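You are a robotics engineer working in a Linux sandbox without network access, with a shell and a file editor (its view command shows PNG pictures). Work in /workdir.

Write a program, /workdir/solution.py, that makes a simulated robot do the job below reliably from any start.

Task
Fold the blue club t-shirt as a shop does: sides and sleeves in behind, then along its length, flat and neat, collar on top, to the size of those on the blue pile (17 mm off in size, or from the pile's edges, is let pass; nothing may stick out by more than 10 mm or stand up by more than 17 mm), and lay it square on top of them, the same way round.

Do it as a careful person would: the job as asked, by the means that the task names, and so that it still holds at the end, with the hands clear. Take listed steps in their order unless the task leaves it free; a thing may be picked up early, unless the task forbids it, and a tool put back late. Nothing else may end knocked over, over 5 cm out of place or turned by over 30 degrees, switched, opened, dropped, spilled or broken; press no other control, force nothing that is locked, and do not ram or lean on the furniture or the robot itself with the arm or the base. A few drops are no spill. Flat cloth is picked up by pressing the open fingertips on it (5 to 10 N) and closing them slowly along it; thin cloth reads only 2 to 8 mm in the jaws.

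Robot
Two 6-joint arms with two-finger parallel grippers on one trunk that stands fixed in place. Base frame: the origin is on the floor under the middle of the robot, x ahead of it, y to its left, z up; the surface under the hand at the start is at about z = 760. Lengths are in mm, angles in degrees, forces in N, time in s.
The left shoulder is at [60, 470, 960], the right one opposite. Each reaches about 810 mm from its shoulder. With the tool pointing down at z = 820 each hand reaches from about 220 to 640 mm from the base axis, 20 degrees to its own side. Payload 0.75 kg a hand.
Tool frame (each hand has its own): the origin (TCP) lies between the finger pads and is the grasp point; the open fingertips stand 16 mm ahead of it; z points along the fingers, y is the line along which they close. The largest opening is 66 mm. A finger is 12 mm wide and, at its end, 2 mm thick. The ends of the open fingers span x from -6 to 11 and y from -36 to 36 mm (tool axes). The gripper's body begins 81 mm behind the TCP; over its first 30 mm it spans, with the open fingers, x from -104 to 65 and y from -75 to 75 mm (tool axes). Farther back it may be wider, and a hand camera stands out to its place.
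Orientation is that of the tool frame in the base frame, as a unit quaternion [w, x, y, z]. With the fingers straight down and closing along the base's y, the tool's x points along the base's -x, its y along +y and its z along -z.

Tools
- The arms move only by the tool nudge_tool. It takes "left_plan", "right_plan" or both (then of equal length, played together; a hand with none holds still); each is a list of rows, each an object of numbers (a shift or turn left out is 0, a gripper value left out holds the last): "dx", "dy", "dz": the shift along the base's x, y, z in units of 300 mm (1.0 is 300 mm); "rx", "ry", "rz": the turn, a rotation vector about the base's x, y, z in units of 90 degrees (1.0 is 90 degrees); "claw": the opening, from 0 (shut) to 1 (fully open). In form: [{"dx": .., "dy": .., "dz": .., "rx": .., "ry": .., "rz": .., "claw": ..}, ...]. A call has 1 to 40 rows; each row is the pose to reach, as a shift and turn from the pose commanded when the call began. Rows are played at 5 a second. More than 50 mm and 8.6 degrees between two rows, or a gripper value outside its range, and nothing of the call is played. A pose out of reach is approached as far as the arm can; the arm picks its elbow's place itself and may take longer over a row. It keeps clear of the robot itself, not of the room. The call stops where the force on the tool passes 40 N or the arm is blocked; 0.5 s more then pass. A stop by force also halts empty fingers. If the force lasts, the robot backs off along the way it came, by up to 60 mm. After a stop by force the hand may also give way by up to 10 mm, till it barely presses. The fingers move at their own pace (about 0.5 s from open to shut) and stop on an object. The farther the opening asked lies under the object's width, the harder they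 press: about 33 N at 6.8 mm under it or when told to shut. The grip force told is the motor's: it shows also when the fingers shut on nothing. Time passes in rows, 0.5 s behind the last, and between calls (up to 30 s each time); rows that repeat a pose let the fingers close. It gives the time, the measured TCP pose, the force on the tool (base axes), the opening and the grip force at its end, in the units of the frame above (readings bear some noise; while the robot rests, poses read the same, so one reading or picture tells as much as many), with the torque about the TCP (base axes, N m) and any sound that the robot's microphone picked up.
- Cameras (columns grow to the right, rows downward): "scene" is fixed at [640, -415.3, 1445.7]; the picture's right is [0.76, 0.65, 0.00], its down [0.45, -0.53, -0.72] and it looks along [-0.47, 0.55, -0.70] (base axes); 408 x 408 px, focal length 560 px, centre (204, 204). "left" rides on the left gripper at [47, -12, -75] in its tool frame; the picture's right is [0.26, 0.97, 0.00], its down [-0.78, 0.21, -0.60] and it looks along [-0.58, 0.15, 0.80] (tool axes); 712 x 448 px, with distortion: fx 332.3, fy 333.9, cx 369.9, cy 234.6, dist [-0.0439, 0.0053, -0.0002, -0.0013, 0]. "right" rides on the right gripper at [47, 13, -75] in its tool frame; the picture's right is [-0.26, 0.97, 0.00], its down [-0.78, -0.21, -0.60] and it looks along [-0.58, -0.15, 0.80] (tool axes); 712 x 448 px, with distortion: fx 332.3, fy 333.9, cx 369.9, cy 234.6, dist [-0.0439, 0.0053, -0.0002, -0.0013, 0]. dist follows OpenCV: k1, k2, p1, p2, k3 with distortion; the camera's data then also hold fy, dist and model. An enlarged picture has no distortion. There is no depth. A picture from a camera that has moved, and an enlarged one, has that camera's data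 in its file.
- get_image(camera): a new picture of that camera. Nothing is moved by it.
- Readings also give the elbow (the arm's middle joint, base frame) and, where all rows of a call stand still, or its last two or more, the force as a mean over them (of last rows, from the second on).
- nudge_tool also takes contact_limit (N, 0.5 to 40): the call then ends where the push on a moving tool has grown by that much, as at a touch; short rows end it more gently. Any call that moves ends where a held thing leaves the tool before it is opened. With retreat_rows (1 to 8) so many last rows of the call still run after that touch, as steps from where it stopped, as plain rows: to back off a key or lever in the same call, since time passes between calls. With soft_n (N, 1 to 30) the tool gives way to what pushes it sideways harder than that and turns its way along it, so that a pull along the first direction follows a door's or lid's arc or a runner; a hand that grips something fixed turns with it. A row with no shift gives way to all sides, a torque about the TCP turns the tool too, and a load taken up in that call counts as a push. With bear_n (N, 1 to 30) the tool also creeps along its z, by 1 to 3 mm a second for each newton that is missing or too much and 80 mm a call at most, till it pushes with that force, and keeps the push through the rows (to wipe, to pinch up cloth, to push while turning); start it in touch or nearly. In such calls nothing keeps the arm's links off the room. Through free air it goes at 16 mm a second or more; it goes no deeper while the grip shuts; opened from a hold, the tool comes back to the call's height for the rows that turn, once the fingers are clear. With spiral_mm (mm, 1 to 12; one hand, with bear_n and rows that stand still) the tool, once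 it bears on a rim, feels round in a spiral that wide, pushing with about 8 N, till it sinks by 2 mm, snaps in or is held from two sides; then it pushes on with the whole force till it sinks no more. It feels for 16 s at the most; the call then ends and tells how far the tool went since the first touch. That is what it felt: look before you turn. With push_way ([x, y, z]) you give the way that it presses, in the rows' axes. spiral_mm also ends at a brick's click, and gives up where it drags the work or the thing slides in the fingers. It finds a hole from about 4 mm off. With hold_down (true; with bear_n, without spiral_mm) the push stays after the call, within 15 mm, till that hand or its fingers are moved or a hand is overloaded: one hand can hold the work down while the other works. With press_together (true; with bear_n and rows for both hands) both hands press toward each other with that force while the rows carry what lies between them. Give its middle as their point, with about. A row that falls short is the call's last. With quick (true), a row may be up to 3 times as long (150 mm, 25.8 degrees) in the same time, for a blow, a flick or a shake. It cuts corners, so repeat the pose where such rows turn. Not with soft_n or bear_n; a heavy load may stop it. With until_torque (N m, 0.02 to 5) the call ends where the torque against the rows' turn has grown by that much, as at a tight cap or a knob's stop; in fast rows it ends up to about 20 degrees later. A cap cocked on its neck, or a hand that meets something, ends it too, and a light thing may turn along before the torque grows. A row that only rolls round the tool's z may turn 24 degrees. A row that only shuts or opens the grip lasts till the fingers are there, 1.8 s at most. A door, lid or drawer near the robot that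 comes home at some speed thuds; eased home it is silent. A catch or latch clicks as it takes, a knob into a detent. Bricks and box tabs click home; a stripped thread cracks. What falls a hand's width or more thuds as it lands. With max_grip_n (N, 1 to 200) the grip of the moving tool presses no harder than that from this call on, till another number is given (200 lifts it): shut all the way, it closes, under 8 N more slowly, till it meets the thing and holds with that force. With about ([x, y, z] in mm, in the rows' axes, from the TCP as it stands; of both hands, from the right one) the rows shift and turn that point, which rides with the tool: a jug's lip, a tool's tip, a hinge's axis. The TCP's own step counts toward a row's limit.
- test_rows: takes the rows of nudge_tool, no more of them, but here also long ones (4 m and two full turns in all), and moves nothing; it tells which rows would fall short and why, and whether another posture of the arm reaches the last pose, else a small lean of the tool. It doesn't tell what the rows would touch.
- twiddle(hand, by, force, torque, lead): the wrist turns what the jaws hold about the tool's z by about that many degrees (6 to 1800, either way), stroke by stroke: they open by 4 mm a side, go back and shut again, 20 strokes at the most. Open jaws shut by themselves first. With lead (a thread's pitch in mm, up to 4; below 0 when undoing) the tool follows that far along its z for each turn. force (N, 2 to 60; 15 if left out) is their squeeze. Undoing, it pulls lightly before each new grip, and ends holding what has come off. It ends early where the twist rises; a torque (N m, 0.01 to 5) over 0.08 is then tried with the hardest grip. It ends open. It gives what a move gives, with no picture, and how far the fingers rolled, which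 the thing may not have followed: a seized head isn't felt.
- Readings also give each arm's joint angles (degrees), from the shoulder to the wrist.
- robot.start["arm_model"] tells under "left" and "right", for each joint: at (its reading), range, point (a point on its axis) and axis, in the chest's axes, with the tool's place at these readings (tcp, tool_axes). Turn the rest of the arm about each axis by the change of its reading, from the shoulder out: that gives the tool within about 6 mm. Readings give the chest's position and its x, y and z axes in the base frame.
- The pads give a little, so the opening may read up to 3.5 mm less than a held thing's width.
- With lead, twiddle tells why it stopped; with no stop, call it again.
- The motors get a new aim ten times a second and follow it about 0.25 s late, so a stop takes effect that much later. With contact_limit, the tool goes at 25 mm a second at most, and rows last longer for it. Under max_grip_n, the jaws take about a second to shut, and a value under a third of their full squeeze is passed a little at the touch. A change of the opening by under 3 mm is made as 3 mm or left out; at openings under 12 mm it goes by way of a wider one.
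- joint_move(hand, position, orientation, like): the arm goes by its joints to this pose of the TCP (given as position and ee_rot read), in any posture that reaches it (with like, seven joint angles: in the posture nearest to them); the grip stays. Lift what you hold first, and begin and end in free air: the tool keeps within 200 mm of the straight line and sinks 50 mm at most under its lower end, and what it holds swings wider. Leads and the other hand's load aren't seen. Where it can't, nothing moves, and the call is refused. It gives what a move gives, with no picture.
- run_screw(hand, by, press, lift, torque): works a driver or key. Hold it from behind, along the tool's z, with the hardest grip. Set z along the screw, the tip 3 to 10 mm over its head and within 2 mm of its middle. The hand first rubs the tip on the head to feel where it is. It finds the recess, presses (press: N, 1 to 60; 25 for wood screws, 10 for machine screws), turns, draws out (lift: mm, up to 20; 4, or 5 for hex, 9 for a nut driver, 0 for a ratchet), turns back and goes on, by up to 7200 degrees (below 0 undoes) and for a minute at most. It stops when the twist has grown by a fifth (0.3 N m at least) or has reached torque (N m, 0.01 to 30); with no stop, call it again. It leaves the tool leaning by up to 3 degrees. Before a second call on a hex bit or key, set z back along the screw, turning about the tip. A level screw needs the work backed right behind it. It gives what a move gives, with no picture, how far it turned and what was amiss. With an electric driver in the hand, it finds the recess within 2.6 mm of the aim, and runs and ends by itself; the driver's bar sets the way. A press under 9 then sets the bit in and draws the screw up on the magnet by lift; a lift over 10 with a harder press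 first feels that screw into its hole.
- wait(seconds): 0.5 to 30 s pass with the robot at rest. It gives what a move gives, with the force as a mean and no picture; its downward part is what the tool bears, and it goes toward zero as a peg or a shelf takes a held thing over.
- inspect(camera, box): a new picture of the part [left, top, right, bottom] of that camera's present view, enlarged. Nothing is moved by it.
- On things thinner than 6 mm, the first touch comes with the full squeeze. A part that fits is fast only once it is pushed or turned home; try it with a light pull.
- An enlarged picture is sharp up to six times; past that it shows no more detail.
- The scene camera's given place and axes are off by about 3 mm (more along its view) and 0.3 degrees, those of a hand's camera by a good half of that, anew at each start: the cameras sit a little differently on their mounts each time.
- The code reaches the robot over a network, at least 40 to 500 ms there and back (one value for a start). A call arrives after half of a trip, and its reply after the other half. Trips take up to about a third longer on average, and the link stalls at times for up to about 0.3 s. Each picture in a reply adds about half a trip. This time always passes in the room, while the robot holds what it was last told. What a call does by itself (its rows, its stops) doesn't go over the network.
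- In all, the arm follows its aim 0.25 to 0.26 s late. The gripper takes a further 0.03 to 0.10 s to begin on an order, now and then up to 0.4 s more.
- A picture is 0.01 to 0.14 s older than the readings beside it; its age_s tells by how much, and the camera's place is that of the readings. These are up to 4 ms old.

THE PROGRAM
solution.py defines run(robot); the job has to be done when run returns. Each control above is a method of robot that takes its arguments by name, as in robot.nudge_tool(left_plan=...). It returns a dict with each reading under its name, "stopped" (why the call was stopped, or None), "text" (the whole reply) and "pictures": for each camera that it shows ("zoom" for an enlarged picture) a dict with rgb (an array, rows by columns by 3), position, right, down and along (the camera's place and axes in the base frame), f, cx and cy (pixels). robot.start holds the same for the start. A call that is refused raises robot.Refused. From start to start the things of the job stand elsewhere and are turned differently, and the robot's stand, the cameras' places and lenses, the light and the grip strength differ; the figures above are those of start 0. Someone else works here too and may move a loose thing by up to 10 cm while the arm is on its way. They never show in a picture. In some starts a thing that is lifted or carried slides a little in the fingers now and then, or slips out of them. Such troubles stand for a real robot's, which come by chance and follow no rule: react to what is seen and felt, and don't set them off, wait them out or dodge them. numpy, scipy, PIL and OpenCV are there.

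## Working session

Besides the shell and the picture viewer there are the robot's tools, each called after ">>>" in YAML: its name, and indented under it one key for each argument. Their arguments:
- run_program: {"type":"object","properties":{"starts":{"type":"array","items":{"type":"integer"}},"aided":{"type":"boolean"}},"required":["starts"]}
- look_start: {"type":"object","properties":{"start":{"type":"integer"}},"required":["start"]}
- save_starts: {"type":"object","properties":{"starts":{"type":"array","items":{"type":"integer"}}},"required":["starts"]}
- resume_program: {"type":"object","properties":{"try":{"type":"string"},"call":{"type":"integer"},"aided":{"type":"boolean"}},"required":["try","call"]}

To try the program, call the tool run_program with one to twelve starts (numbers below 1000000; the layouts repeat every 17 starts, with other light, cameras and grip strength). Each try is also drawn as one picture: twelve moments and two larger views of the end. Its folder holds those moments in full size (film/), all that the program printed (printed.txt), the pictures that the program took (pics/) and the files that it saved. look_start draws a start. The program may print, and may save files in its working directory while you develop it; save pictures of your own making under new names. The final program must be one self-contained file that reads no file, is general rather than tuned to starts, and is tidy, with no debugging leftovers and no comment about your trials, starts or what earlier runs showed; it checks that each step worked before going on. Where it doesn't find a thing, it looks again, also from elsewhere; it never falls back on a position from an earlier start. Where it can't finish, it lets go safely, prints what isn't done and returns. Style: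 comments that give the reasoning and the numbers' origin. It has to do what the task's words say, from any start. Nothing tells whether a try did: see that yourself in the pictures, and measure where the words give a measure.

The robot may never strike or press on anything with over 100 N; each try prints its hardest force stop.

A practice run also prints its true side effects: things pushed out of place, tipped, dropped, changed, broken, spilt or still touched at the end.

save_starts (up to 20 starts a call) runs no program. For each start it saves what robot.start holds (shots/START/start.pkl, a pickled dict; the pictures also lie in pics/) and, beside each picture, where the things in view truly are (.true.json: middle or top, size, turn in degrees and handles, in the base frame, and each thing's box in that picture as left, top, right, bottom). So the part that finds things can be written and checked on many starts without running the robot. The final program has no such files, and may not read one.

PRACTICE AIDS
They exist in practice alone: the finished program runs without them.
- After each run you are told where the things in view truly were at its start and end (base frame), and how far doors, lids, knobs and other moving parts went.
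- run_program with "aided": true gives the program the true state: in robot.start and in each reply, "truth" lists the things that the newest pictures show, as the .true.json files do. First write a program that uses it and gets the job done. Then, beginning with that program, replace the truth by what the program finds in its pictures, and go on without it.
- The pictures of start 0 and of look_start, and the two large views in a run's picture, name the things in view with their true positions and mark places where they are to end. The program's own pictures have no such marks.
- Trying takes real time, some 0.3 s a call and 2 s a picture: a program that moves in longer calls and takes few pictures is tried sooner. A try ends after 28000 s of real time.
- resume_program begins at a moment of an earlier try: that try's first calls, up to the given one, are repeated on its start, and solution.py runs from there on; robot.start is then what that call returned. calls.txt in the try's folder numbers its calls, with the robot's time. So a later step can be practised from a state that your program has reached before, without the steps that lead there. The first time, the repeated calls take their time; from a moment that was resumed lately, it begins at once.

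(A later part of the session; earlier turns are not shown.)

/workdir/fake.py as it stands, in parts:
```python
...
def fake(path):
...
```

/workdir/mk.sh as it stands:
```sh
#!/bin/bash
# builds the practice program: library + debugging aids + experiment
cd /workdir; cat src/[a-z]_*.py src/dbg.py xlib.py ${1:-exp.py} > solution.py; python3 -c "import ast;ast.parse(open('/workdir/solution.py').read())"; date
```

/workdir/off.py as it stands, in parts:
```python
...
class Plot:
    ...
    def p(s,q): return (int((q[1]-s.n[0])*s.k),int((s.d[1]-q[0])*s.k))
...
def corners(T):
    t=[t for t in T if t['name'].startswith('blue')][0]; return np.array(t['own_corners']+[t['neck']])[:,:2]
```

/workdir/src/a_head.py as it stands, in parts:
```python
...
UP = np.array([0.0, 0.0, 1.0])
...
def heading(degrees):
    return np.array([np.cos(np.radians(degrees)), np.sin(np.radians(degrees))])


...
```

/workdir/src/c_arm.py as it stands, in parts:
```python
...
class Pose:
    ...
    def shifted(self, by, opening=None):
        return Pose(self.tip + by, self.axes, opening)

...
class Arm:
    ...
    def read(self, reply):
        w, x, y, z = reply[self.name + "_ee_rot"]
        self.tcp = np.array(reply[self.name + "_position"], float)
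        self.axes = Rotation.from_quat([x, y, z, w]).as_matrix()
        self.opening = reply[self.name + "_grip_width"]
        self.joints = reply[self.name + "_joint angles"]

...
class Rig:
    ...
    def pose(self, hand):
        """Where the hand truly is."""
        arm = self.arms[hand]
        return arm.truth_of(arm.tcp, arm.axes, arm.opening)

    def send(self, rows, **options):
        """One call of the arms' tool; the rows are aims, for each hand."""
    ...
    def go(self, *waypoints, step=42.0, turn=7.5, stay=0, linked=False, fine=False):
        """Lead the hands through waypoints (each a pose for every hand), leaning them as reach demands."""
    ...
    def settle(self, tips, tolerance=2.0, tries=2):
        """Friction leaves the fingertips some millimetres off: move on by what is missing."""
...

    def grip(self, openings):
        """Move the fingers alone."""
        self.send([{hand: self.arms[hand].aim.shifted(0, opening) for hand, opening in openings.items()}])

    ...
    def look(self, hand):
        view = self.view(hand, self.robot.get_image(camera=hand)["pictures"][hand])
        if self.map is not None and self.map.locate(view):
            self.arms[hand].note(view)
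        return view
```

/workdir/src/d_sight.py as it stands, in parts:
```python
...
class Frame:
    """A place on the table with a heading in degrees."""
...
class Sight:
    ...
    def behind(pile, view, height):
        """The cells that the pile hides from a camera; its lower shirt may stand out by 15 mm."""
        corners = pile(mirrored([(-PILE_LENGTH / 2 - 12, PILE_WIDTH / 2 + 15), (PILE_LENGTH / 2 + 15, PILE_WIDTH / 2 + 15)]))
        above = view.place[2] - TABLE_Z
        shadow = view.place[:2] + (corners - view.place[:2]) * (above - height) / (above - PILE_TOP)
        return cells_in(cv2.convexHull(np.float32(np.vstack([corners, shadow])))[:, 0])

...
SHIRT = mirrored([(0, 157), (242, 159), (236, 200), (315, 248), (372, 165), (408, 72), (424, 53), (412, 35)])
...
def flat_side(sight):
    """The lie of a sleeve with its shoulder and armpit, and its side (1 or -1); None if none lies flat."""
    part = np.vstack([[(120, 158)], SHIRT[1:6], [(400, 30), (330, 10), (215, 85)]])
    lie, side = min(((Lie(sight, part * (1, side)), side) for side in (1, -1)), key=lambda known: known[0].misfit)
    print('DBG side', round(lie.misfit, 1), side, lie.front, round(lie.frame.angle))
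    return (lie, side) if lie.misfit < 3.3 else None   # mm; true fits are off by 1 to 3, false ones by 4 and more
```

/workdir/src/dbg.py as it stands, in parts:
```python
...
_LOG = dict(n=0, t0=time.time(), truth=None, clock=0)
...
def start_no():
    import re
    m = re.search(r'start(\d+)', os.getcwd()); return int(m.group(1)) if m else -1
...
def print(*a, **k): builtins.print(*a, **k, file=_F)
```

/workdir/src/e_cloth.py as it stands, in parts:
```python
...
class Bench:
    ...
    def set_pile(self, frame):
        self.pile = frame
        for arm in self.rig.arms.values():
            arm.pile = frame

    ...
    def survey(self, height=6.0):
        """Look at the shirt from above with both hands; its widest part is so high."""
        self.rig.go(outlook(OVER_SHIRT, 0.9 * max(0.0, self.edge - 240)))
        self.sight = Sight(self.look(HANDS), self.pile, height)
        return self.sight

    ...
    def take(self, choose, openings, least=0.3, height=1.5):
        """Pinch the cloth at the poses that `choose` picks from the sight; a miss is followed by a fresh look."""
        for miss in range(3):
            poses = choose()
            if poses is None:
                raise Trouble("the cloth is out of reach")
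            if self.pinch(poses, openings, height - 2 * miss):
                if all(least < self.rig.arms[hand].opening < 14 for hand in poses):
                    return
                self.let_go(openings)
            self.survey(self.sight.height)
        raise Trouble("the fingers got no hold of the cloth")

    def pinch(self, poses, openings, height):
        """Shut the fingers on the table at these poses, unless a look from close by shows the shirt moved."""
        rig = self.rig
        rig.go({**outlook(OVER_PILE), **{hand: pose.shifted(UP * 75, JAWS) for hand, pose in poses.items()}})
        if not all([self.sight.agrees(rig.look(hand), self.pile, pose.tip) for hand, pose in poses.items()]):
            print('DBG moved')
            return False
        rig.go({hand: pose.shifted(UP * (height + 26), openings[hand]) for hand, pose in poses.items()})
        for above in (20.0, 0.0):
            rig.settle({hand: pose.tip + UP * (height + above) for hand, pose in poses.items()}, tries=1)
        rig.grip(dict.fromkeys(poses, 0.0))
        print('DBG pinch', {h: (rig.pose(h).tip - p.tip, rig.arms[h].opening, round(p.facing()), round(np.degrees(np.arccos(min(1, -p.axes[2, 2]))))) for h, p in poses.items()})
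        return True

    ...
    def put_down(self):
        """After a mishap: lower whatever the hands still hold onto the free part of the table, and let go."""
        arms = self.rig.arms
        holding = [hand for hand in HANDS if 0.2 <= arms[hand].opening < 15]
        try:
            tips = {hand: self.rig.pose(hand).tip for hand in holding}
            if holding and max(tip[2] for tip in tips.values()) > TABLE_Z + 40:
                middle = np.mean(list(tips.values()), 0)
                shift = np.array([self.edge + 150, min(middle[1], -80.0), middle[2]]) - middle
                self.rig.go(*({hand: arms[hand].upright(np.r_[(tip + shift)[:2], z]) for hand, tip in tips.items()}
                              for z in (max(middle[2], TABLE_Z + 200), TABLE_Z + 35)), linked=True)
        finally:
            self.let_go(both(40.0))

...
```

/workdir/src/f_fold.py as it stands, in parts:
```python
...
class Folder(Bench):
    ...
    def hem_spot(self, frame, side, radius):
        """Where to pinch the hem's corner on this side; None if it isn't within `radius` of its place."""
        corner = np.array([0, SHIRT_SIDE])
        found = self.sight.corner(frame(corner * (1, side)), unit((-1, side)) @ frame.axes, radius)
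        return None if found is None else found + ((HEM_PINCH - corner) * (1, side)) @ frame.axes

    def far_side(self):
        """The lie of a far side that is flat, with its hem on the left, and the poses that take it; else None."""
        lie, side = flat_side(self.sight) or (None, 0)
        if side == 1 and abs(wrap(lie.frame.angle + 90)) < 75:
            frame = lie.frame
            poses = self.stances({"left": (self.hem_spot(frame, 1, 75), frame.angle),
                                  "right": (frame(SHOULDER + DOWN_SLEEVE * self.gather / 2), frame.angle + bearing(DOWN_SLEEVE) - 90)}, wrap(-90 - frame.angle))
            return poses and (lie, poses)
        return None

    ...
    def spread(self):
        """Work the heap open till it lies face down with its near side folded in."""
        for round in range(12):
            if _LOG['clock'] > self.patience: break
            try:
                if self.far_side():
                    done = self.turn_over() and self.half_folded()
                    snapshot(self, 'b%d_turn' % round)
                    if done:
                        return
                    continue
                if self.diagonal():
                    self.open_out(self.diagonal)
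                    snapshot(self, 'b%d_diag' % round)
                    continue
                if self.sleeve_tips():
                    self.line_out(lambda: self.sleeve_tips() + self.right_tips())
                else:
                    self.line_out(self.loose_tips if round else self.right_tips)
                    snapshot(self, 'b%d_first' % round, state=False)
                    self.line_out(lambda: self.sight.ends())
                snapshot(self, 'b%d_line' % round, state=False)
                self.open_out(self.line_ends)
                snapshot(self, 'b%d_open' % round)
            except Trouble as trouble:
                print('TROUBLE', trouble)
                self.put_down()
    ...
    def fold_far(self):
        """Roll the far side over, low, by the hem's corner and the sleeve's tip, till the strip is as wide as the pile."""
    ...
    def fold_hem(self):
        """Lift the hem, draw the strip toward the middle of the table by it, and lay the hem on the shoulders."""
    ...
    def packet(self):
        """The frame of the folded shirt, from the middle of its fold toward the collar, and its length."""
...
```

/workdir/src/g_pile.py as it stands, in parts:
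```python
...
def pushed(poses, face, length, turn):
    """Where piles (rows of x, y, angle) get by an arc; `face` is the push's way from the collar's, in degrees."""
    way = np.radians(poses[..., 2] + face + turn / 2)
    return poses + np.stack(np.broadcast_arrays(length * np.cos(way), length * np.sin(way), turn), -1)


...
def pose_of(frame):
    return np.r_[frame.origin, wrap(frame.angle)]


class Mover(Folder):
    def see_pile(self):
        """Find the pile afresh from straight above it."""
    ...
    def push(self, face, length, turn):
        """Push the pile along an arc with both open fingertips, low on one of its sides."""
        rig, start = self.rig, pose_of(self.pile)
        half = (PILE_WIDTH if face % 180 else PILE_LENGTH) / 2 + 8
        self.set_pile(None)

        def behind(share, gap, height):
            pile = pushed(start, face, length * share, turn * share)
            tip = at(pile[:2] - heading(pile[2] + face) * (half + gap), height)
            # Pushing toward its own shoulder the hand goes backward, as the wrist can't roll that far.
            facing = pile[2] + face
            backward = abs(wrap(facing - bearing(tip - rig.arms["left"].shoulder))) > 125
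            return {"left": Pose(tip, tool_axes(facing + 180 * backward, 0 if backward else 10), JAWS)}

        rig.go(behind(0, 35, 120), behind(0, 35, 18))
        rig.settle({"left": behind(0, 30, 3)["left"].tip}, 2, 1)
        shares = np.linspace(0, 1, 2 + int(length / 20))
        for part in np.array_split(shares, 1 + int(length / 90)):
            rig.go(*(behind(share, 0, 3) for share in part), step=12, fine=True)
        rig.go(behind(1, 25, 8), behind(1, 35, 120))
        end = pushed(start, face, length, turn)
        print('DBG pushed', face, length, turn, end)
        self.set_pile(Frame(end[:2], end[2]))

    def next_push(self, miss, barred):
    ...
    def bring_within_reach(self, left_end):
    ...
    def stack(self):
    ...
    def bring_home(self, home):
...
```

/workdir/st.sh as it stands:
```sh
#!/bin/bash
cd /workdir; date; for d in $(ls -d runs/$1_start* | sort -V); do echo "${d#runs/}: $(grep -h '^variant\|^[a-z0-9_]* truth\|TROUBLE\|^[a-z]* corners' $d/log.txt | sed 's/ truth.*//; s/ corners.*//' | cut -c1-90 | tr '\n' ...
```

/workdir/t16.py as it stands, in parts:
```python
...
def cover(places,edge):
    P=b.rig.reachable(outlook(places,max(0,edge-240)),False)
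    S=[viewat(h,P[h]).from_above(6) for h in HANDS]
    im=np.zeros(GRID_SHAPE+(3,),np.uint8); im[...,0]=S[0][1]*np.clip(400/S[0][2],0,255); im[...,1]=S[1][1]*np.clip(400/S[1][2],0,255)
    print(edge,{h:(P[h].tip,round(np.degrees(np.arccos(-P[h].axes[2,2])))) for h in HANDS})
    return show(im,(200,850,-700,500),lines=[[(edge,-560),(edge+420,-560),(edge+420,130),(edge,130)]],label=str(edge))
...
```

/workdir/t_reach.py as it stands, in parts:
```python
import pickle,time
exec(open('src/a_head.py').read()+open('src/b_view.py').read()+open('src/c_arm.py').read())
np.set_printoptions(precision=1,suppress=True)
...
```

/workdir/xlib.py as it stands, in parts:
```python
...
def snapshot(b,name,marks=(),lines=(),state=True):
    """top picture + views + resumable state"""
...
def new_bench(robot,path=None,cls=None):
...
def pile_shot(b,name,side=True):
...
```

```bash
cd /workdir && python3 - <<'E'
import re
def sub(f,a,b):
    s=open(f).read(); assert s.count(a)==1,(f,a,s.count(a)); open(f,'w').write(s.replace(a,b))
sub('src/d_sight.py','''    """The lie of a sleeve with its shoulder and armpit, and its side (1 or -1); None if none lies flat."""
    part = np.vstack([[(120, 158)], SHIRT[1:6], [(400, 30), (330, 10), (215, 85)]])''','''    """The lie of a sleeve with its shoulder and the collar, and its side (1 or -1); None if none lies flat."""
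    part = np.vstack([SHIRT[1:11], [(380, -60), (330, 10), (260, 110)]])''')
sub('src/d_sight.py','if lie.misfit < 3.3 else None   # mm; true fits are off by 1 to 3, false ones by 4 and more','if lie.misfit < 3.8 else None   # mm; true fits are off by 1 to 3.5, false ones by 4 and more')
sub('src/f_fold.py','self.hem_spot(frame, 1, 75)','self.hem_spot(frame, 1, 120)')
sub('src/c_arm.py','''    def grip(self, openings):
        """Move the fingers alone."""
        self.send([{hand: self.arms[hand].aim.shifted(0, opening) for hand, opening in openings.items()}])''','''    def grip(self, openings, **options):
        """Move the fingers alone."""
        self.send([{hand: self.arms[hand].aim.shifted(0, opening) for hand, opening in openings.items()}], **options)''')
sub('src/e_cloth.py','''        rig.grip(dict.fromkeys(poses, 0.0))
''','''        rig.grip(dict.fromkeys(poses, 0.0), **({"max_grip_n": self.squeeze} if self.squeeze else {}))
''')
sub('src/e_cloth.py','< 14 for hand in poses','< 22 for hand in poses')
sub('src/e_cloth.py','arms[hand].opening < 15]','arms[hand].opening < 22]')
sub('src/g_pile.py','''        rig.go(behind(0, 35, 120), behind(0, 35, 18))
        rig.settle({"left": behind(0, 30, 3)["left"].tip}, 2, 1)
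        shares = np.linspace(0, 1, 2 + int(length / 20))
        for part in np.array_split(shares, 1 + int(length / 90)):
            rig.go(*(behind(share, 0, 3) for share in part), step=12, fine=True)
        rig.go(behind(1, 25, 8), behind(1, 35, 120))
        end = pushed(start, face, length, turn)
        print('DBG pushed', face, length, turn, end)
        self.set_pile(Frame(end[:2], end[2]))
''','''        def low():
            """The height that leaves the lower fingertip 3 mm over the table, after a look at the cover."""
            located = rig.look("left").located
            print('DBG low', located, rig.pose("left").tip, 33 * rig.pose("left").axes[2, 1])
            return 3.0 + 33 * abs(rig.pose("left").axes[2, 1])

        done = 0.0
        try:
            rig.go(behind(0, 35, 120), behind(0, 35, 55))
            low()
            rig.go(behind(0, 35, 24))
            height = low()
            rig.settle({"left": behind(0, 28, height + 1)["left"].tip}, 2, 1)
            for part in np.array_split(np.linspace(0, 1, 2 + int(length / 20)), 1 + int(length / 80)):
                rig.go(*(behind(share, 0, height) for share in part), step=12, fine=True)
                height, done = low(), part[-1]
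        except Trouble as trouble:   # the next look at the pile tells how far it has got
            print('TROUBLE in push', trouble)
        end = pushed(start, face, length * done, turn * done)
        back = np.r_[-heading(end[2] + face), 0.0]
        rig.go(*({"left": rig.pose("left").shifted(back * away + UP * up)} for away, up in ((22, 8), (35, 120))))
        print('DBG pushed', face, length, turn, end)
        self.set_pile(Frame(end[:2], end[2]))
''')
E
cat > exp.py <<'E'
RESUME={}
STARTS=[0,1,2,3,5,7,8,9,12,13,15,16]
def run(robot):
    k=start_no(); resumed=robot.start.get('clock',0)>5 or 'clock' not in robot.start
    b=new_bench(robot,RESUME[k] if resumed else None,Mover); i=STARTS.index(k)
    b.hem_bite=34; b.patience=430; b.gather=60; b.cuff=8; b.gap=20; b.bite=46; b.inset=20
    b.sweep=(None,25)[i%2]; b.squeeze=(3,3,7)[i//2%3]
    print('variant',b.sweep,b.squeeze)
    try:
        while True:
            b.spread()
            try:
                b.fold_far(); snapshot(b,'strip')
                b.fold_hem(); snapshot(b,'packet')
                b.packet(); break
            except Trouble as e:
                print('TROUBLE',e); b.put_down(); b.survey(); snapshot(b,'undone')
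        b.see_pile(); home=pose_of(b.pile); b.bring_within_reach(b.sight.points[:,1].max()); b.survey(8.0); snapshot(b,'ready')
        b.stack(); pile_shot(b,'stacked')
        if _LOG['clock']<580: b.bring_home(home); pile_shot(b,'home',False)
    except Trouble as e:
        print('TROUBLE',e); b.put_down(); b.survey(); snapshot(b,'trouble')
E
python3 - <<'E'
s=open('/workdir/src/f_fold.py').read()
s=s.replace("        for round in range(12):\n            if _LOG['clock'] > self.patience: break\n","        for round in range(12):\n            if _LOG['clock'] > self.patience: break\n            _LOG['round'] = tag = _LOG.get('round', -1) + 1\n").replace("% round","% tag").replace("if round else self.right_tips","if tag else self.right_tips")
open('/workdir/src/f_fold.py','w').write(s)
E
cat fake.py t12.py
```

```text
# offline: a perfect robot, to check paths
exec(open('off.py').read())
exec(open('src/dbg.py').read().split('import builtins')[0]); exec(open('xlib.py').read())
class Fake:
    Refused=Exception
        d=pickle.load(open(path,'rb')); s.st={'clock':0,'text':'','stopped':None}
        for h in HANDS:
            a=d['arms'][h]; s.put(h,a['tcp'],a['axes'],66)
        s.start=dict(s.st); s.rows=0
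    def put(s,h,p,ax,w):
        x,y,z,q=Rotation.from_matrix(ax).as_quat(); s.st.update({h+'_position':np.round(p,1).tolist(),h+'_ee_rot':[q,x,y,z],h+'_grip_width':w,h+'_joint angles':[0]*7,h+'_ft_force':0})
    def nudge_tool(s,**k):
        worst={}; T={}
        for h in HANDS:
            if h+'_plan' in k:
                a=B.rig.arms[h]; T[h]=[]
                for r in k[h+'_plan']:
                    p=a.aim.tip+300*np.array([r['dx'],r['dy'],r['dz']]); ax=rot(np.array([r['rx'],r['ry'],r['rz']])*np.pi/2)@a.aim.axes
                    T[h].append((p+ax@TIP,ax)); worst[h]=min(worst.get(h,99),round(float(a.spare(p+ax@TIP,ax[None])[0]),1))
                w=r.get('claw'); s.put(h,p,ax,s.st[h+'_grip_width'] if w is None else max(w*66,3))
        g=min(gaps(l[0],l[1][None],r[0],r[1][None])[0,0] for l,r in zip(T['left'],T['right'])) if len(T)==2 else 999
        n=len(next(iter(T.values()))); s.st['clock']+=0.2*n+0.7
        s.st['text']='spare %s gap %d '%(worst,g)+' '.join('%s f%d l%d'%(h[0],Pose(*T[h][-1]).facing(),np.degrees(np.arccos(min(1,-T[h][-1][1][2,2])))) for h in T)
        return dict(s.st)
def fake(path):
    global B,PLAY,dbg_hang,snapshot,dump_views
    PLAY=PLAY*0; dump_views=dbg_hang=snapshot=lambda *a,**k:None
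    B=b=new_bench(Fake(path),path,Mover)
    for a in b.rig.arms.values(): a.sightings=[]; a.offset=a.rest=np.zeros(6); a.strain=np.zeros(3); a.aim=Pose(a.tcp,a.axes)
    b.rig.look=lambda h:None; Sight.agrees=lambda *a:True
    b.survey=lambda *a:b.rig.go(outlook(OVER_SHIRT,0.9*max(0.0,b.edge-240)))
    b.hem_bite=34; b.inset=20; b.bite=46; b.gap=20; b.gather=60; b.cuff=8; b.sweep=25; b.look=lambda h:[]
    return b
exec(open('fake.py').read())
for k in (2,3,5,12,13,16):
    b=fake(f'runs/030_start{k}/strip.pkl'); b.sight=Sight(b.sight.views,b.pile,8); V,T,e=load(f'runs/030_start{k}/hemmid.views'); b.look=lambda h:V; b.fold_hem(); print(corners(T)[-1],corners(_LOG['truth'])[-1])
b=fake(f'runs/030_start13/packet.pkl'); b.look=lambda h:V[:1]
for t in (40,-40): p=b.rig.arms['left'].gaze(at(b.pile.origin,42),t,-15,420); b.rig.go({'left':p})
b.push(180,90,-16); b.push(270,200,10)
b.rig.go({'left':Pose(at(b.pile((0,250)),75),tool_axes(b.pile.angle-95,42),JAWS)})
b=fake(f'runs/030_start13/ready.pkl'); b.sight=Sight(b.sight.views,b.pile,8); b.stack()
```

```bash
cd /workdir && sed -i 's/b.rig.look=lambda h:None;/b.rig.look=lambda h:b.sight.views[0]; b.squeeze=3;/' fake.py && cat > t12.py <<'E'
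exec(open('fake.py').read())
b=fake(f'runs/031_start12/packet.pkl'); b.look=lambda h:[]
b.push(180,90,-16); b.push(270,200,10)
for f in ('3/b2_diag','15/b2_diag','5/b0_open','0/b3_turn','13/b2_turn','9/b2_turn'):
    b=fake(f'runs/031_start{f}.pkl'); r=b.far_side(); print(f, r and ({h:p.tip for h,p in r[1].items()}), corners(_LOG['truth']).tolist())
E
python3 t12.py | cut -c1-220 && ./mk.sh
```

```text
   #127 t=3.3 real=0 n=13  l:[631.1, 306.1, 831.1] w=66.0 F=0 spare {'left': 0.5} gap 999 l f17 l2
DBG low True [629.3 305.2 815. ] -0.6462577869863648
   #128 t=4.199999999999999 real=0 n=1  l:[631.4, 306.0, 800.0] w=66.0 F=0 spare {'left': 0.3} gap 999 l f17 l0
DBG low True [629.3 305.2 784. ] -0.32317811508546046
   #129 t=5.299999999999999 real=0 n=2  l:[625.2, 303.7, 780.4] w=66.0 F=0 spare {'left': 0.3} gap 999 l f17 l0
   #130 t=7.399999999999999 real=0 n=7  l:[567.0, 272.8, 779.3] w=66.0 F=0 spare {'left': 2.0} gap 999 l f11 l0
DBG low True [564.6 272.3 763.3] 8.752696280133592e-17
   #131 t=9.299999999999999 real=0 n=6  l:[515.6, 246.3, 779.0] w=66.0 F=0 spare {'left': 11.1} gap 999 l f1 l0
DBG low True [513.1 246.2 763. ] 0.0
   #132 t=10.799999999999999 real=0 n=4  l:[550.6, 247.5, 899.0] w=66.0 F=0 spare {'left': 7.5} gap 999 l f1 l0
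DBG pushed 180 90 -16 [394.2 242.    2. ]
   #133 t=14.5 real=0 n=15  l:[389.6, 375.3, 831.2] w=66.0 F=0 spare {'left': 11.0} gap 999 l f-88 l10
DBG low True [389.6 375.  815. ] 0.0
   #134 t=15.4 real=0 n=1  l:[389.6, 375.3, 800.2] w=66.0 F=0 spare {'left': 18.1} gap 999 l f-88 l9
DBG low True [389.6 375.  784. ] 4.579669976578771e-16
   #135 t=16.5 real=0 n=2  l:[390.3, 368.2, 780.5] w=66.0 F=0 spare {'left': 18.1} gap 999 l f-89 l9
   #136 t=19.0 real=0 n=9  l:[389.2, 285.6, 779.2] w=66.0 F=0 spare {'left': 14.1} gap 999 l f-85 l10
DBG low True [389.2 285.3 763. ] 0.0
   #137 t=21.3 real=0 n=8  l:[391.4, 212.6, 779.2] w=66.0 F=0 spare {'left': 14.3} gap 999 l f-81 l9
DBG low True [391.4 212.3 763. ] 9.159339953157541e-16
   #138 t=23.6 real=0 n=8  l:[398.0, 139.7, 779.2] w=66.0 F=0 spare {'left': 16.7} gap 999 l f-78 l10
DBG low True [398.1 139.4 763. ] -9.159339953157541e-16
   #139 t=25.1 real=0 n=4  l:[390.7, 173.9, 899.2] w=66.0 F=0 spare {'left': 20.0} gap 999 l f-78 l9
DBG pushed 270 200 10 [418.4  43.5  12. ]
DBG side 2.2 1 False 327
3/b2_diag {'left': array([331.9,  74.7, 760. ]), 'right': array([529.7, -62.2, 760. ])} [[334.0, 72.0], [529.0, -126.0], [319.0, -415.0], [548.0, 1.0], [489.0, -255.0]]
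DBG side 1.6 1 False 327
15/b2_diag {'left': array([385.9,  91.2, 760. ]), 'right': array([589.3, -62.5, 760. ])} [[377.0, 104.0], [574.0, -135.0], [366.0, -420.0], [605.0, -5.0], [547.0, -257.0]]
DBG side 2.4 1 True 334
5/b0_open None [[270.0, 78.0], [473.0, -152.0], [255.0, -415.0], [451.0, 10.0], [429.0, -251.0]]
DBG side 4.4 1 False 271
0/b3_turn None [[360.0, 3.0], [528.0, 32.0], [627.0, -295.0], [451.0, -324.0], [423.0, -390.0]]
DBG side 1.3 1 True 269
13/b2_turn {'left': array([626.2,  19.4, 760. ]), 'right': array([ 645.4, -324. ,  760. ])} [[629.0, 36.0], [323.0, 40.0], [294.0, -271.0], [700.0, -296.0], [450.0, -382.0]]
DBG side 2.0 1 True 272
9/b2_turn {'left': array([500.7,  43.1, 760. ]), 'right': array([ 589.7, -293.7,  760. ])} [[483.0, 42.0], [269.0, 13.0], [248.0, -282.0], [646.0, -271.0], [411.0, -366.0]]
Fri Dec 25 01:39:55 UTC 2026
```

>>> run_program:
  starts: [0,1,2,3,5,7,8,9,12,13,15,16]
  aided: true

```text
start 0: the program ran to its end; ended at 447 s after 190 calls; force stops 0; side effects: none; picture: runs/032_start0/film.png
truly, at the start (base frame, mm): blue club t-shirt middle [469.0, 9.0, 782.0], its own corners (two of the hem, then the upper outer ends) [[516.0, 38.0, 763.0], [466.0, 3.0, 762.0], [429.0, 66.0, 761.0], [527.0, -99.0, 762.0]], the middle of its top edge [428.0, -32.0, 762.0], 22% lying open; folded club t-shirt middle [572.0, 216.0, 791.0], turned -89.0 degrees; folded club t-shirt middle [582.0, 219.0, 770.0], turned -92.0 degrees
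truly, at the end (base frame, mm): blue club t-shirt middle [440.0, -222.0, 766.0], its own corners (two of the hem, then the upper outer ends) [[365.0, 4.0, 767.0], [559.0, -1.0, 762.0], [626.0, -313.0, 761.0], [427.0, -344.0, 765.0]], the middle of its top edge [426.0, -413.0, 762.0], 74% lying open

start 1: the program ran to its end; ended at 467 s after 186 calls; force stops 0; side effects: none; picture: runs/032_start1/film.png
truly, at the start (base frame, mm): blue club t-shirt middle [395.0, 77.0, 782.0], its own corners (two of the hem, then the upper outer ends) [[450.0, 80.0, 763.0], [389.0, 73.0, 762.0], [389.0, 147.0, 761.0], [392.0, -46.0, 761.0]], the middle of its top edge [340.0, 62.0, 762.0], 22% lying open; folded club t-shirt middle [445.0, 362.0, 791.0], turned -61.0 degrees; folded club t-shirt middle [451.0, 366.0, 770.0], turned -64.0 degrees
truly, at the end (base frame, mm): blue club t-shirt middle [369.0, -186.0, 767.0], its own corners (two of the hem, then the upper outer ends) [[459.0, -146.0, 762.0], [267.0, 62.0, 762.0], [583.0, -89.0, 766.0], [223.0, -415.0, 780.0]], the middle of its top edge [459.0, -323.0, 762.0], 66% lying open

start 2: the program crashed; ended at 457 s after 195 calls; force stops 0; side effects: club pile was pushed out of place; picture: runs/032_start2/film.png
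truly, at the start (base frame, mm): blue club t-shirt middle [405.0, 153.0, 782.0], its own corners (two of the hem, then the upper outer ends) [[442.0, 194.0, 763.0], [404.0, 146.0, 762.0], [351.0, 196.0, 761.0], [492.0, 65.0, 762.0]], the middle of its top edge [377.0, 102.0, 762.0], 22% lying open; folded club t-shirt middle [506.0, 416.0, 791.0], turned -65.0 degrees; folded club t-shirt middle [513.0, 422.0, 770.0], turned -68.0 degrees; stringing awl middle [746.0, 617.0, 766.0], turned 70.0 degrees; string hook middle [753.0, 553.0, 765.0], turned 96.0 degrees
truly, at the end (base frame, mm): blue club t-shirt middle [370.0, -72.0, 774.0], its own corners (two of the hem, then the upper outer ends) [[354.0, -167.0, 777.0], [412.0, -140.0, 786.0], [352.0, -93.0, 772.0], [383.0, -136.0, 766.0]], the middle of its top edge [370.0, -191.0, 762.0], 28% lying open; folded club t-shirt middle [409.0, 187.0, 791.0], turned -103.0 degrees; folded club t-shirt middle [420.0, 184.0, 770.0], turned -104.0 degrees
truly, parts that move: clipper lever turns from 0 (shut) to 16 (open) degrees: -0 at the start, -0 to -0 on the way, -0 at the end; pliers handle turns from 0 (shut) to 32 (open) degrees: -0 at the start, -0 to -0 on the way, -0 at the end
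Traceback (most recent call last):
  File "solution.py", line 1652, in run
    b.see_pile(); home=pose_of(b.pile); b.bring_within_reach(b.sight.points[:,1].max()); b.survey(8.0); snapshot(b,'ready')
                                        ~~~~~~~~~~~~~~~~~~~~^^^^^^^^^^^^^^^^^^^^^^^^^^^
  File "solution.py", line 1456, in bring_within_reach
    self.push(*self.next_push(miss, barred))
    ~~~~~~~~~^^^^^^^^^^^^^^^^^^^^^^^^^^^^^^^
  File "solution.py", line 1426, in push
    rig.go(*({"left": rig.pose("left").shifted(back * away + UP * up)} for away, up in ((22, 8), (35, 120))))
    ~~~~~~^^^^^^^^^^^^^^^^^^^^^^^^^^^^^^^^^^^^^^^^^^^^^^^^^^^^^^^^^^^^^^^^^^^^^^^^^^^^^^^^^^^^^^^^^^^^^^^^^^^
  File "solution.py", line 644, in go
    self.play({hand: [row[hand] for row in rows + rows[-1:] * stay] for hand in last}, fine)
    ~~~~~~~~~^^^^^^^^^^^^^^^^^^^^^^^^^^^^^^^^^^^^^^^^^^^^^^^^^^^^^^^^^^^^^^^^^^^^^^^^^^^^^^^
  File "solution.py", line 603, in play
    raise Trouble("a move has failed: %s" % trouble)
<run_path>.Trouble: a move has failed: the left arm fell short

During handling of the above exception, another exception occurred:

Traceback (most recent call last):
  File "solution.py", line 1656, in run
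    print('TROUBLE',e); b.put_down(); b.survey(); snapshot(b,'trouble')
                                                  ~~~~~~~~^^^^^^^^^^^^^
  File "solution.py", line 1585, in snapshot
    dump_views(name,s.views,edge=b.edge,pile=(b.pile.origin,b.pile.angle))
                                              ^^^^^^^^^^^^^
AttributeError: 'NoneType' object has no attribute 'origin'

start 3: the program ran to its end; ended at 430 s after 213 calls; force stops 0; side effects: none; picture: runs/032_start3/film.png
truly, at the start (base frame, mm): blue club t-shirt middle [435.0, 150.0, 782.0], its own corners (two of the hem, then the upper outer ends) [[485.0, 175.0, 763.0], [431.0, 145.0, 762.0], [401.0, 211.0, 761.0], [481.0, 36.0, 762.0]], the middle of its top edge [390.0, 114.0, 762.0], 22% lying open; folded club t-shirt middle [452.0, 416.0, 791.0], turned -92.0 degrees; folded club t-shirt middle [462.0, 417.0, 770.0], turned -94.0 degrees
truly, at the end (base frame, mm): blue club t-shirt middle [377.0, 178.0, 779.0], its own corners (two of the hem, then the upper outer ends) [[424.0, 161.0, 778.0], [379.0, 168.0, 773.0], [355.0, 185.0, 761.0], [350.0, 218.0, 762.0]], the middle of its top edge [311.0, 283.0, 762.0], 27% lying open; folded club t-shirt middle [419.0, 423.0, 791.0], turned -88.0 degrees; folded club t-shirt middle [444.0, 408.0, 770.0], turned -92.0 degrees

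start 5: the program crashed; ended at 257 s after 113 calls; force stops 0; side effects: club pile was pushed out of place; picture: runs/032_start5/film.png
truly, at the start (base frame, mm): blue club t-shirt middle [409.0, 146.0, 782.0], its own corners (two of the hem, then the upper outer ends) [[457.0, 174.0, 763.0], [406.0, 140.0, 762.0], [371.0, 204.0, 761.0], [464.0, 36.0, 762.0]], the middle of its top edge [367.0, 107.0, 762.0], 22% lying open; folded club t-shirt middle [492.0, 453.0, 791.0], turned -86.0 degrees; folded club t-shirt middle [504.0, 459.0, 770.0], turned -89.0 degrees
truly, at the end (base frame, mm): blue club t-shirt middle [372.0, -75.0, 773.0], its own corners (two of the hem, then the upper outer ends) [[351.0, -166.0, 768.0], [423.0, -154.0, 778.0], [350.0, -84.0, 778.0], [354.0, -136.0, 769.0]], the middle of its top edge [375.0, -193.0, 762.0], 29% lying open
truly, parts that move: pliers handle turns from 0 (shut) to 32 (open) degrees: -0 at the start, -0 to -0 on the way, -0 at the end; clipper lever turns from 0 (shut) to 16 (open) degrees: -0 at the start, -0 to -0 on the way, -0 at the end
Traceback (most recent call last):
  File "solution.py", line 1652, in run
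    b.see_pile(); home=pose_of(b.pile); b.bring_within_reach(b.sight.points[:,1].max()); b.survey(8.0); snapshot(b,'ready')
                                        ~~~~~~~~~~~~~~~~~~~~^^^^^^^^^^^^^^^^^^^^^^^^^^^
  File "solution.py", line 1456, in bring_within_reach
    self.push(*self.next_push(miss, barred))
    ~~~~~~~~~^^^^^^^^^^^^^^^^^^^^^^^^^^^^^^^
  File "solution.py", line 1426, in push
    rig.go(*({"left": rig.pose("left").shifted(back * away + UP * up)} for away, up in ((22, 8), (35, 120))))
    ~~~~~~^^^^^^^^^^^^^^^^^^^^^^^^^^^^^^^^^^^^^^^^^^^^^^^^^^^^^^^^^^^^^^^^^^^^^^^^^^^^^^^^^^^^^^^^^^^^^^^^^^^
  File "solution.py", line 644, in go
    self.play({hand: [row[hand] for row in rows + rows[-1:] * stay] for hand in last}, fine)
    ~~~~~~~~~^^^^^^^^^^^^^^^^^^^^^^^^^^^^^^^^^^^^^^^^^^^^^^^^^^^^^^^^^^^^^^^^^^^^^^^^^^^^^^^
  File "solution.py", line 603, in play
    raise Trouble("a move has failed: %s" % trouble)
<run_path>.Trouble: a move has failed: the left arm fell short

During handling of the above exception, another exception occurred:

Traceback (most recent call last):
  File "solution.py", line 1656, in run
    print('TROUBLE',e); b.put_down(); b.survey(); snapshot(b,'trouble')
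                                                  ~~~~~~~~^^^^^^^^^^^^^
  File "solution.py", line 1585, in snapshot
    dump_views(name,s.views,edge=b.edge,pile=(b.pile.origin,b.pile.angle))
                                              ^^^^^^^^^^^^^
AttributeError: 'NoneType' object has no attribute 'origin'

start 7: the program crashed; ended at 576 s after 228 calls; force stops 0; side effects: club pile was pushed out of place; picture: runs/032_start7/film.png
truly, at the start (base frame, mm): blue club t-shirt middle [445.0, -115.0, 782.0], its own corners (two of the hem, then the upper outer ends) [[493.0, -87.0, 763.0], [442.0, -121.0, 762.0], [407.0, -57.0, 761.0], [501.0, -225.0, 762.0]], the middle of its top edge [403.0, -154.0, 762.0], 22% lying open; folded club t-shirt middle [476.0, 192.0, 791.0], turned -103.0 degrees; folded club t-shirt middle [485.0, 191.0, 770.0], turned -106.0 degrees
truly, at the end (base frame, mm): blue club t-shirt middle [346.0, 210.0, 825.0], its own corners (two of the hem, then the upper outer ends) [[421.0, 212.0, 813.0], [365.0, 245.0, 856.0], [342.0, 135.0, 849.0], [324.0, 147.0, 836.0]], the middle of its top edge [359.0, 123.0, 816.0], 23% lying open; folded club t-shirt middle [405.0, 207.0, 791.0], turned -110.0 degrees; folded club t-shirt middle [403.0, 204.0, 770.0], turned -107.0 degrees
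Traceback (most recent call last):
  File "solution.py", line 1653, in run
    b.stack(); pile_shot(b,'stacked')
    ~~~~~~~^^
  File "solution.py", line 1486, in stack
    self.let_go(both(self.bite), pile.axes[0])
    ~~~~~~~~~~~^^^^^^^^^^^^^^^^^^^^^^^^^^^^^^^
  File "solution.py", line 1026, in let_go
    rig.go({hand: rig.pose(hand).shifted(UP * 90) for hand in openings})
    ~~~~~~^^^^^^^^^^^^^^^^^^^^^^^^^^^^^^^^^^^^^^^^^^^^^^^^^^^^^^^^^^^^^^
  File "solution.py", line 644, in go
    self.play({hand: [row[hand] for row in rows + rows[-1:] * stay] for hand in last}, fine)
    ~~~~~~~~~^^^^^^^^^^^^^^^^^^^^^^^^^^^^^^^^^^^^^^^^^^^^^^^^^^^^^^^^^^^^^^^^^^^^^^^^^^^^^^^
  File "solution.py", line 603, in play
    raise Trouble("a move has failed: %s" % trouble)
<run_path>.Trouble: a move has failed: the right arm fell short

During handling of the above exception, another exception occurred:

Traceback (most recent call last):
  File "solution.py", line 1656, in run
    print('TROUBLE',e); b.put_down(); b.survey(); snapshot(b,'trouble')
                                      ~~~~~~~~^^
  File "solution.py", line 972, in survey
    self.rig.go(outlook(OVER_SHIRT, 0.9 * max(0.0, self.edge - 240)))
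    ~~~~~~~~~~~^^^^^^^^^^^^^^^^^^^^^^^^^^^^^^^^^^^^^^^^^^^^^^^^^^^^^^
  File "solution.py", line 644, in go
    self.play({hand: [row[hand] for row in rows + rows[-1:] * stay] for hand in last}, fine)
    ~~~~~~~~~^^^^^^^^^^^^^^^^^^^^^^^^^^^^^^^^^^^^^^^^^^^^^^^^^^^^^^^^^^^^^^^^^^^^^^^^^^^^^^^
  File "solution.py", line 603, in play
    raise Trouble("a move has failed: %s" % trouble)
<run_path>.Trouble: a move has failed: the right arm fell short

start 8: the program ran to its end; ended at 589 s after 237 calls; force stops 0; side effects: club pile was pushed out of place; picture: runs/032_start8/film.png
truly, at the start (base frame, mm): blue club t-shirt middle [418.0, -125.0, 782.0], its own corners (two of the hem, then the upper outer ends) [[468.0, -101.0, 763.0], [414.0, -131.0, 762.0], [385.0, -63.0, 761.0], [464.0, -239.0, 762.0]], the middle of its top edge [373.0, -161.0, 762.0], 22% lying open; folded club t-shirt middle [517.0, 263.0, 791.0], turned -73.0 degrees; folded club t-shirt middle [527.0, 274.0, 770.0], turned -76.0 degrees
truly, at the end (base frame, mm): blue club t-shirt middle [487.0, 176.0, 809.0], its own corners (two of the hem, then the upper outer ends) [[457.0, 99.0, 806.0], [591.0, 112.0, 795.0], [314.0, 151.0, 767.0], [546.0, 193.0, 850.0]], the middle of its top edge [501.0, 288.0, 809.0], 35% lying open
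truly, parts that move: clipper lever turns from 0 (shut) to 16 (open) degrees: -0 at the start, -0 to -0 on the way, -0 at the end; pliers handle turns from 0 (shut) to 32 (open) degrees: -0 at the start, -0 to -0 on the way, -0 at the end

start 9: the program ran to its end; ended at 452 s after 209 calls; force stops 0; side effects: none; picture: runs/032_start9/film.png
truly, at the start (base frame, mm): blue club t-shirt middle [441.0, -71.0, 782.0], its own corners (two of the hem, then the upper outer ends) [[494.0, -59.0, 763.0], [435.0, -76.0, 762.0], [422.0, -4.0, 761.0], [459.0, -193.0, 762.0]], the middle of its top edge [388.0, -96.0, 762.0], 22% lying open; folded club t-shirt middle [474.0, 309.0, 791.0], turned -114.0 degrees; folded club t-shirt middle [483.0, 314.0, 770.0], turned -116.0 degrees
truly, at the end (base frame, mm): blue club t-shirt middle [399.0, -208.0, 770.0], its own corners (two of the hem, then the upper outer ends) [[379.0, 14.0, 779.0], [415.0, 9.0, 775.0], [371.0, -303.0, 803.0], [391.0, -352.0, 773.0]], the middle of its top edge [411.0, -401.0, 762.0], 49% lying open; folded club t-shirt middle [474.0, 309.0, 791.0], turned -114.0 degrees

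start 12: the program ran to its end; ended at 383 s after 152 calls; force stops 0; side effects: club pile was pushed out of place; picture: runs/032_start12/film.png
truly, at the start (base frame, mm): blue club t-shirt middle [456.0, -50.0, 782.0], its own corners (two of the hem, then the upper outer ends) [[507.0, -28.0, 763.0], [451.0, -55.0, 762.0], [425.0, 13.0, 761.0], [495.0, -166.0, 762.0]], the middle of its top edge [409.0, -83.0, 762.0], 22% lying open; folded club t-shirt middle [488.0, 257.0, 791.0], turned -72.0 degrees; folded club t-shirt middle [497.0, 267.0, 770.0], turned -74.0 degrees
truly, at the end (base frame, mm): blue club t-shirt middle [436.0, -123.0, 779.0], its own corners (two of the hem, then the upper outer ends) [[443.0, -202.0, 795.0], [428.0, -153.0, 793.0], [438.0, -172.0, 780.0], [471.0, -180.0, 765.0]], the middle of its top edge [505.0, -212.0, 762.0], 21% lying open; folded club t-shirt middle [423.0, 181.0, 791.0], turned -97.0 degrees; folded club t-shirt middle [434.0, 178.0, 770.0], turned -99.0 degrees
truly, parts that move: clipper lever turns from 0 (shut) to 16 (open) degrees: -0 at the start, -0 to -0 on the way, -0 at the end; pliers handle turns from 0 (shut) to 32 (open) degrees: -0 at the start, -0 to -0 on the way, -0 at the end

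start 13: the program ran to its end; ended at 500 s after 203 calls; force stops 0; side effects: none; picture: runs/032_start13/film.png
truly, at the start (base frame, mm): blue club t-shirt middle [498.0, 87.0, 782.0], its own corners (two of the hem, then the upper outer ends) [[543.0, 119.0, 763.0], [495.0, 80.0, 762.0], [455.0, 141.0, 761.0], [563.0, -18.0, 762.0]], the middle of its top edge [460.0, 44.0, 762.0], 22% lying open; folded club t-shirt middle [594.0, 359.0, 791.0], turned -64.0 degrees; folded club t-shirt middle [601.0, 364.0, 770.0], turned -67.0 degrees
truly, at the end (base frame, mm): blue club t-shirt middle [448.0, -176.0, 767.0], its own corners (two of the hem, then the upper outer ends) [[531.0, -123.0, 761.0], [362.0, 79.0, 762.0], [665.0, -86.0, 767.0], [345.0, -413.0, 777.0]], the middle of its top edge [543.0, -318.0, 762.0], 67% lying open

start 15: the program ran to its end; ended at 485 s after 213 calls; force stops 0; side effects: none; picture: runs/032_start15/film.png
truly, at the start (base frame, mm): blue club t-shirt middle [538.0, -133.0, 782.0], its own corners (two of the hem, then the upper outer ends) [[593.0, -128.0, 763.0], [532.0, -137.0, 762.0], [529.0, -63.0, 761.0], [539.0, -256.0, 762.0]], the middle of its top edge [483.0, -150.0, 762.0], 22% lying open; folded club t-shirt middle [566.0, 253.0, 791.0], turned -95.0 degrees; folded club t-shirt middle [576.0, 251.0, 770.0], turned -98.0 degrees
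truly, at the end (base frame, mm): blue club t-shirt middle [431.0, -82.0, 774.0], its own corners (two of the hem, then the upper outer ends) [[391.0, -177.0, 780.0], [520.0, -155.0, 790.0], [458.0, -114.0, 785.0], [459.0, -121.0, 775.0]], the middle of its top edge [446.0, -199.0, 762.0], 28% lying open
truly, parts that move: pliers handle turns from 0 (shut) to 32 (open) degrees: -0 at the start, -0 to -0 on the way, -0 at the end; clipper lever turns from 0 (shut) to 16 (open) degrees: -0 at the start, -0 to -0 on the way, -0 at the end

start 16: the program ran to its end; ended at 383 s after 145 calls; force stops 0; side effects: club pile was pushed out of place; picture: runs/032_start16/film.png
truly, at the start (base frame, mm): blue club t-shirt middle [414.0, 24.0, 782.0], its own corners (two of the hem, then the upper outer ends) [[463.0, 50.0, 763.0], [410.0, 18.0, 762.0], [378.0, 84.0, 761.0], [464.0, -88.0, 762.0]], the middle of its top edge [370.0, -13.0, 762.0], 22% lying open; folded club t-shirt middle [532.0, 238.0, 791.0], turned -116.0 degrees; folded club t-shirt middle [541.0, 242.0, 770.0], turned -119.0 degrees
truly, at the end (base frame, mm): blue club t-shirt middle [416.0, -131.0, 783.0], its own corners (two of the hem, then the upper outer ends) [[446.0, -72.0, 806.0], [379.0, -134.0, 801.0], [368.0, -159.0, 788.0], [320.0, -136.0, 784.0]], the middle of its top edge [415.0, -210.0, 818.0], 24% lying open; folded club t-shirt middle [439.0, 206.0, 791.0], turned -118.0 degrees; folded club t-shirt middle [456.0, 209.0, 770.0], turned -124.0 degrees
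```

```bash
cd /workdir && mkdir -p old/032 && cp src/* exp.py xlib.py old/032/; ./st.sh 032
```

```text
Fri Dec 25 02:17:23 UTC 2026
032_start0: variant None 3 b0_first b0_line b0_open b1_turn TROUBLE the fingers got no hold of the cloth b2_trouble b3_first b3_line b3_open b4_line b4_open b5_turn TROUBLE the shirt could not be spread out trouble 
032_start1: variant 25 3 b0_first b0_line b0_open b1_turn b2_turn b3_turn strip TROUBLE the sides are not folded in straight undone b4_first b4_line b4_open b5_line b5_open TROUBLE the shirt could not be spread out trouble 
032_start2: variant None 3 b0_first b0_line b0_open b1_first b1_line b1_open b2_diag b3_turn b4_turn strip packet TROUBLE in push a move has failed: the left arm fell short TROUBLE a move has failed: the left arm fell short trouble 
032_start3: variant 25 3 b0_first b0_line b0_open b1_turn strip packet ready stacked home 
032_start5: variant None 7 b0_first b0_line b0_open b1_turn strip packet TROUBLE in push a move has failed: the left arm fell short TROUBLE a move has failed: the left arm fell short trouble 
032_start7: variant 25 7 b0_first b0_line b0_open b1_first b1_line b1_open b2_diag b3_turn b4_turn strip packet ready TROUBLE a move has failed: the right arm fell short 
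032_start8: variant None 3 b0_first b0_line b0_open b1_first b1_line b1_open b2_turn b3_turn strip packet ready stacked TROUBLE the pile is not in view trouble 
032_start9: variant 25 3 TROUBLE a move has failed: stopped in row 3 (right hand): the held thing left the tool; th b0_trouble TROUBLE the fingers got no hold of the cloth b1_trouble b2_first b2_line b2_open b3_turn b4_turn b5_turn strip TROUBLE a move has failed: stopped in row 4 (right hand): the held thing left the tool; th TROUBLE a move has failed: the left arm fell short trouble 
032_start12: variant None 3 b0_first b0_line b0_open b1_turn strip packet ready TROUBLE a move has failed: stopped in row 5 (left hand): the held thing left the tool; the trouble 
032_start13: variant 25 3 b0_first b0_line b0_open b1_first b1_line b1_open b2_turn TROUBLE the fingers got no hold of the cloth b3_trouble b4_turn b5_first b5_line b5_open TROUBLE the shirt could not be spread out trouble 
032_start15: variant None 7 b0_first b0_line b0_open b1_turn TROUBLE the cloth is out of reach undone b2_line b2_open b3_turn strip packet TROUBLE the pile could not be brought within reach trouble 
032_start16: variant 25 7 b0_first b0_line b0_open b1_turn strip packet ready TROUBLE a move has failed: the right arm fell short trouble 
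```

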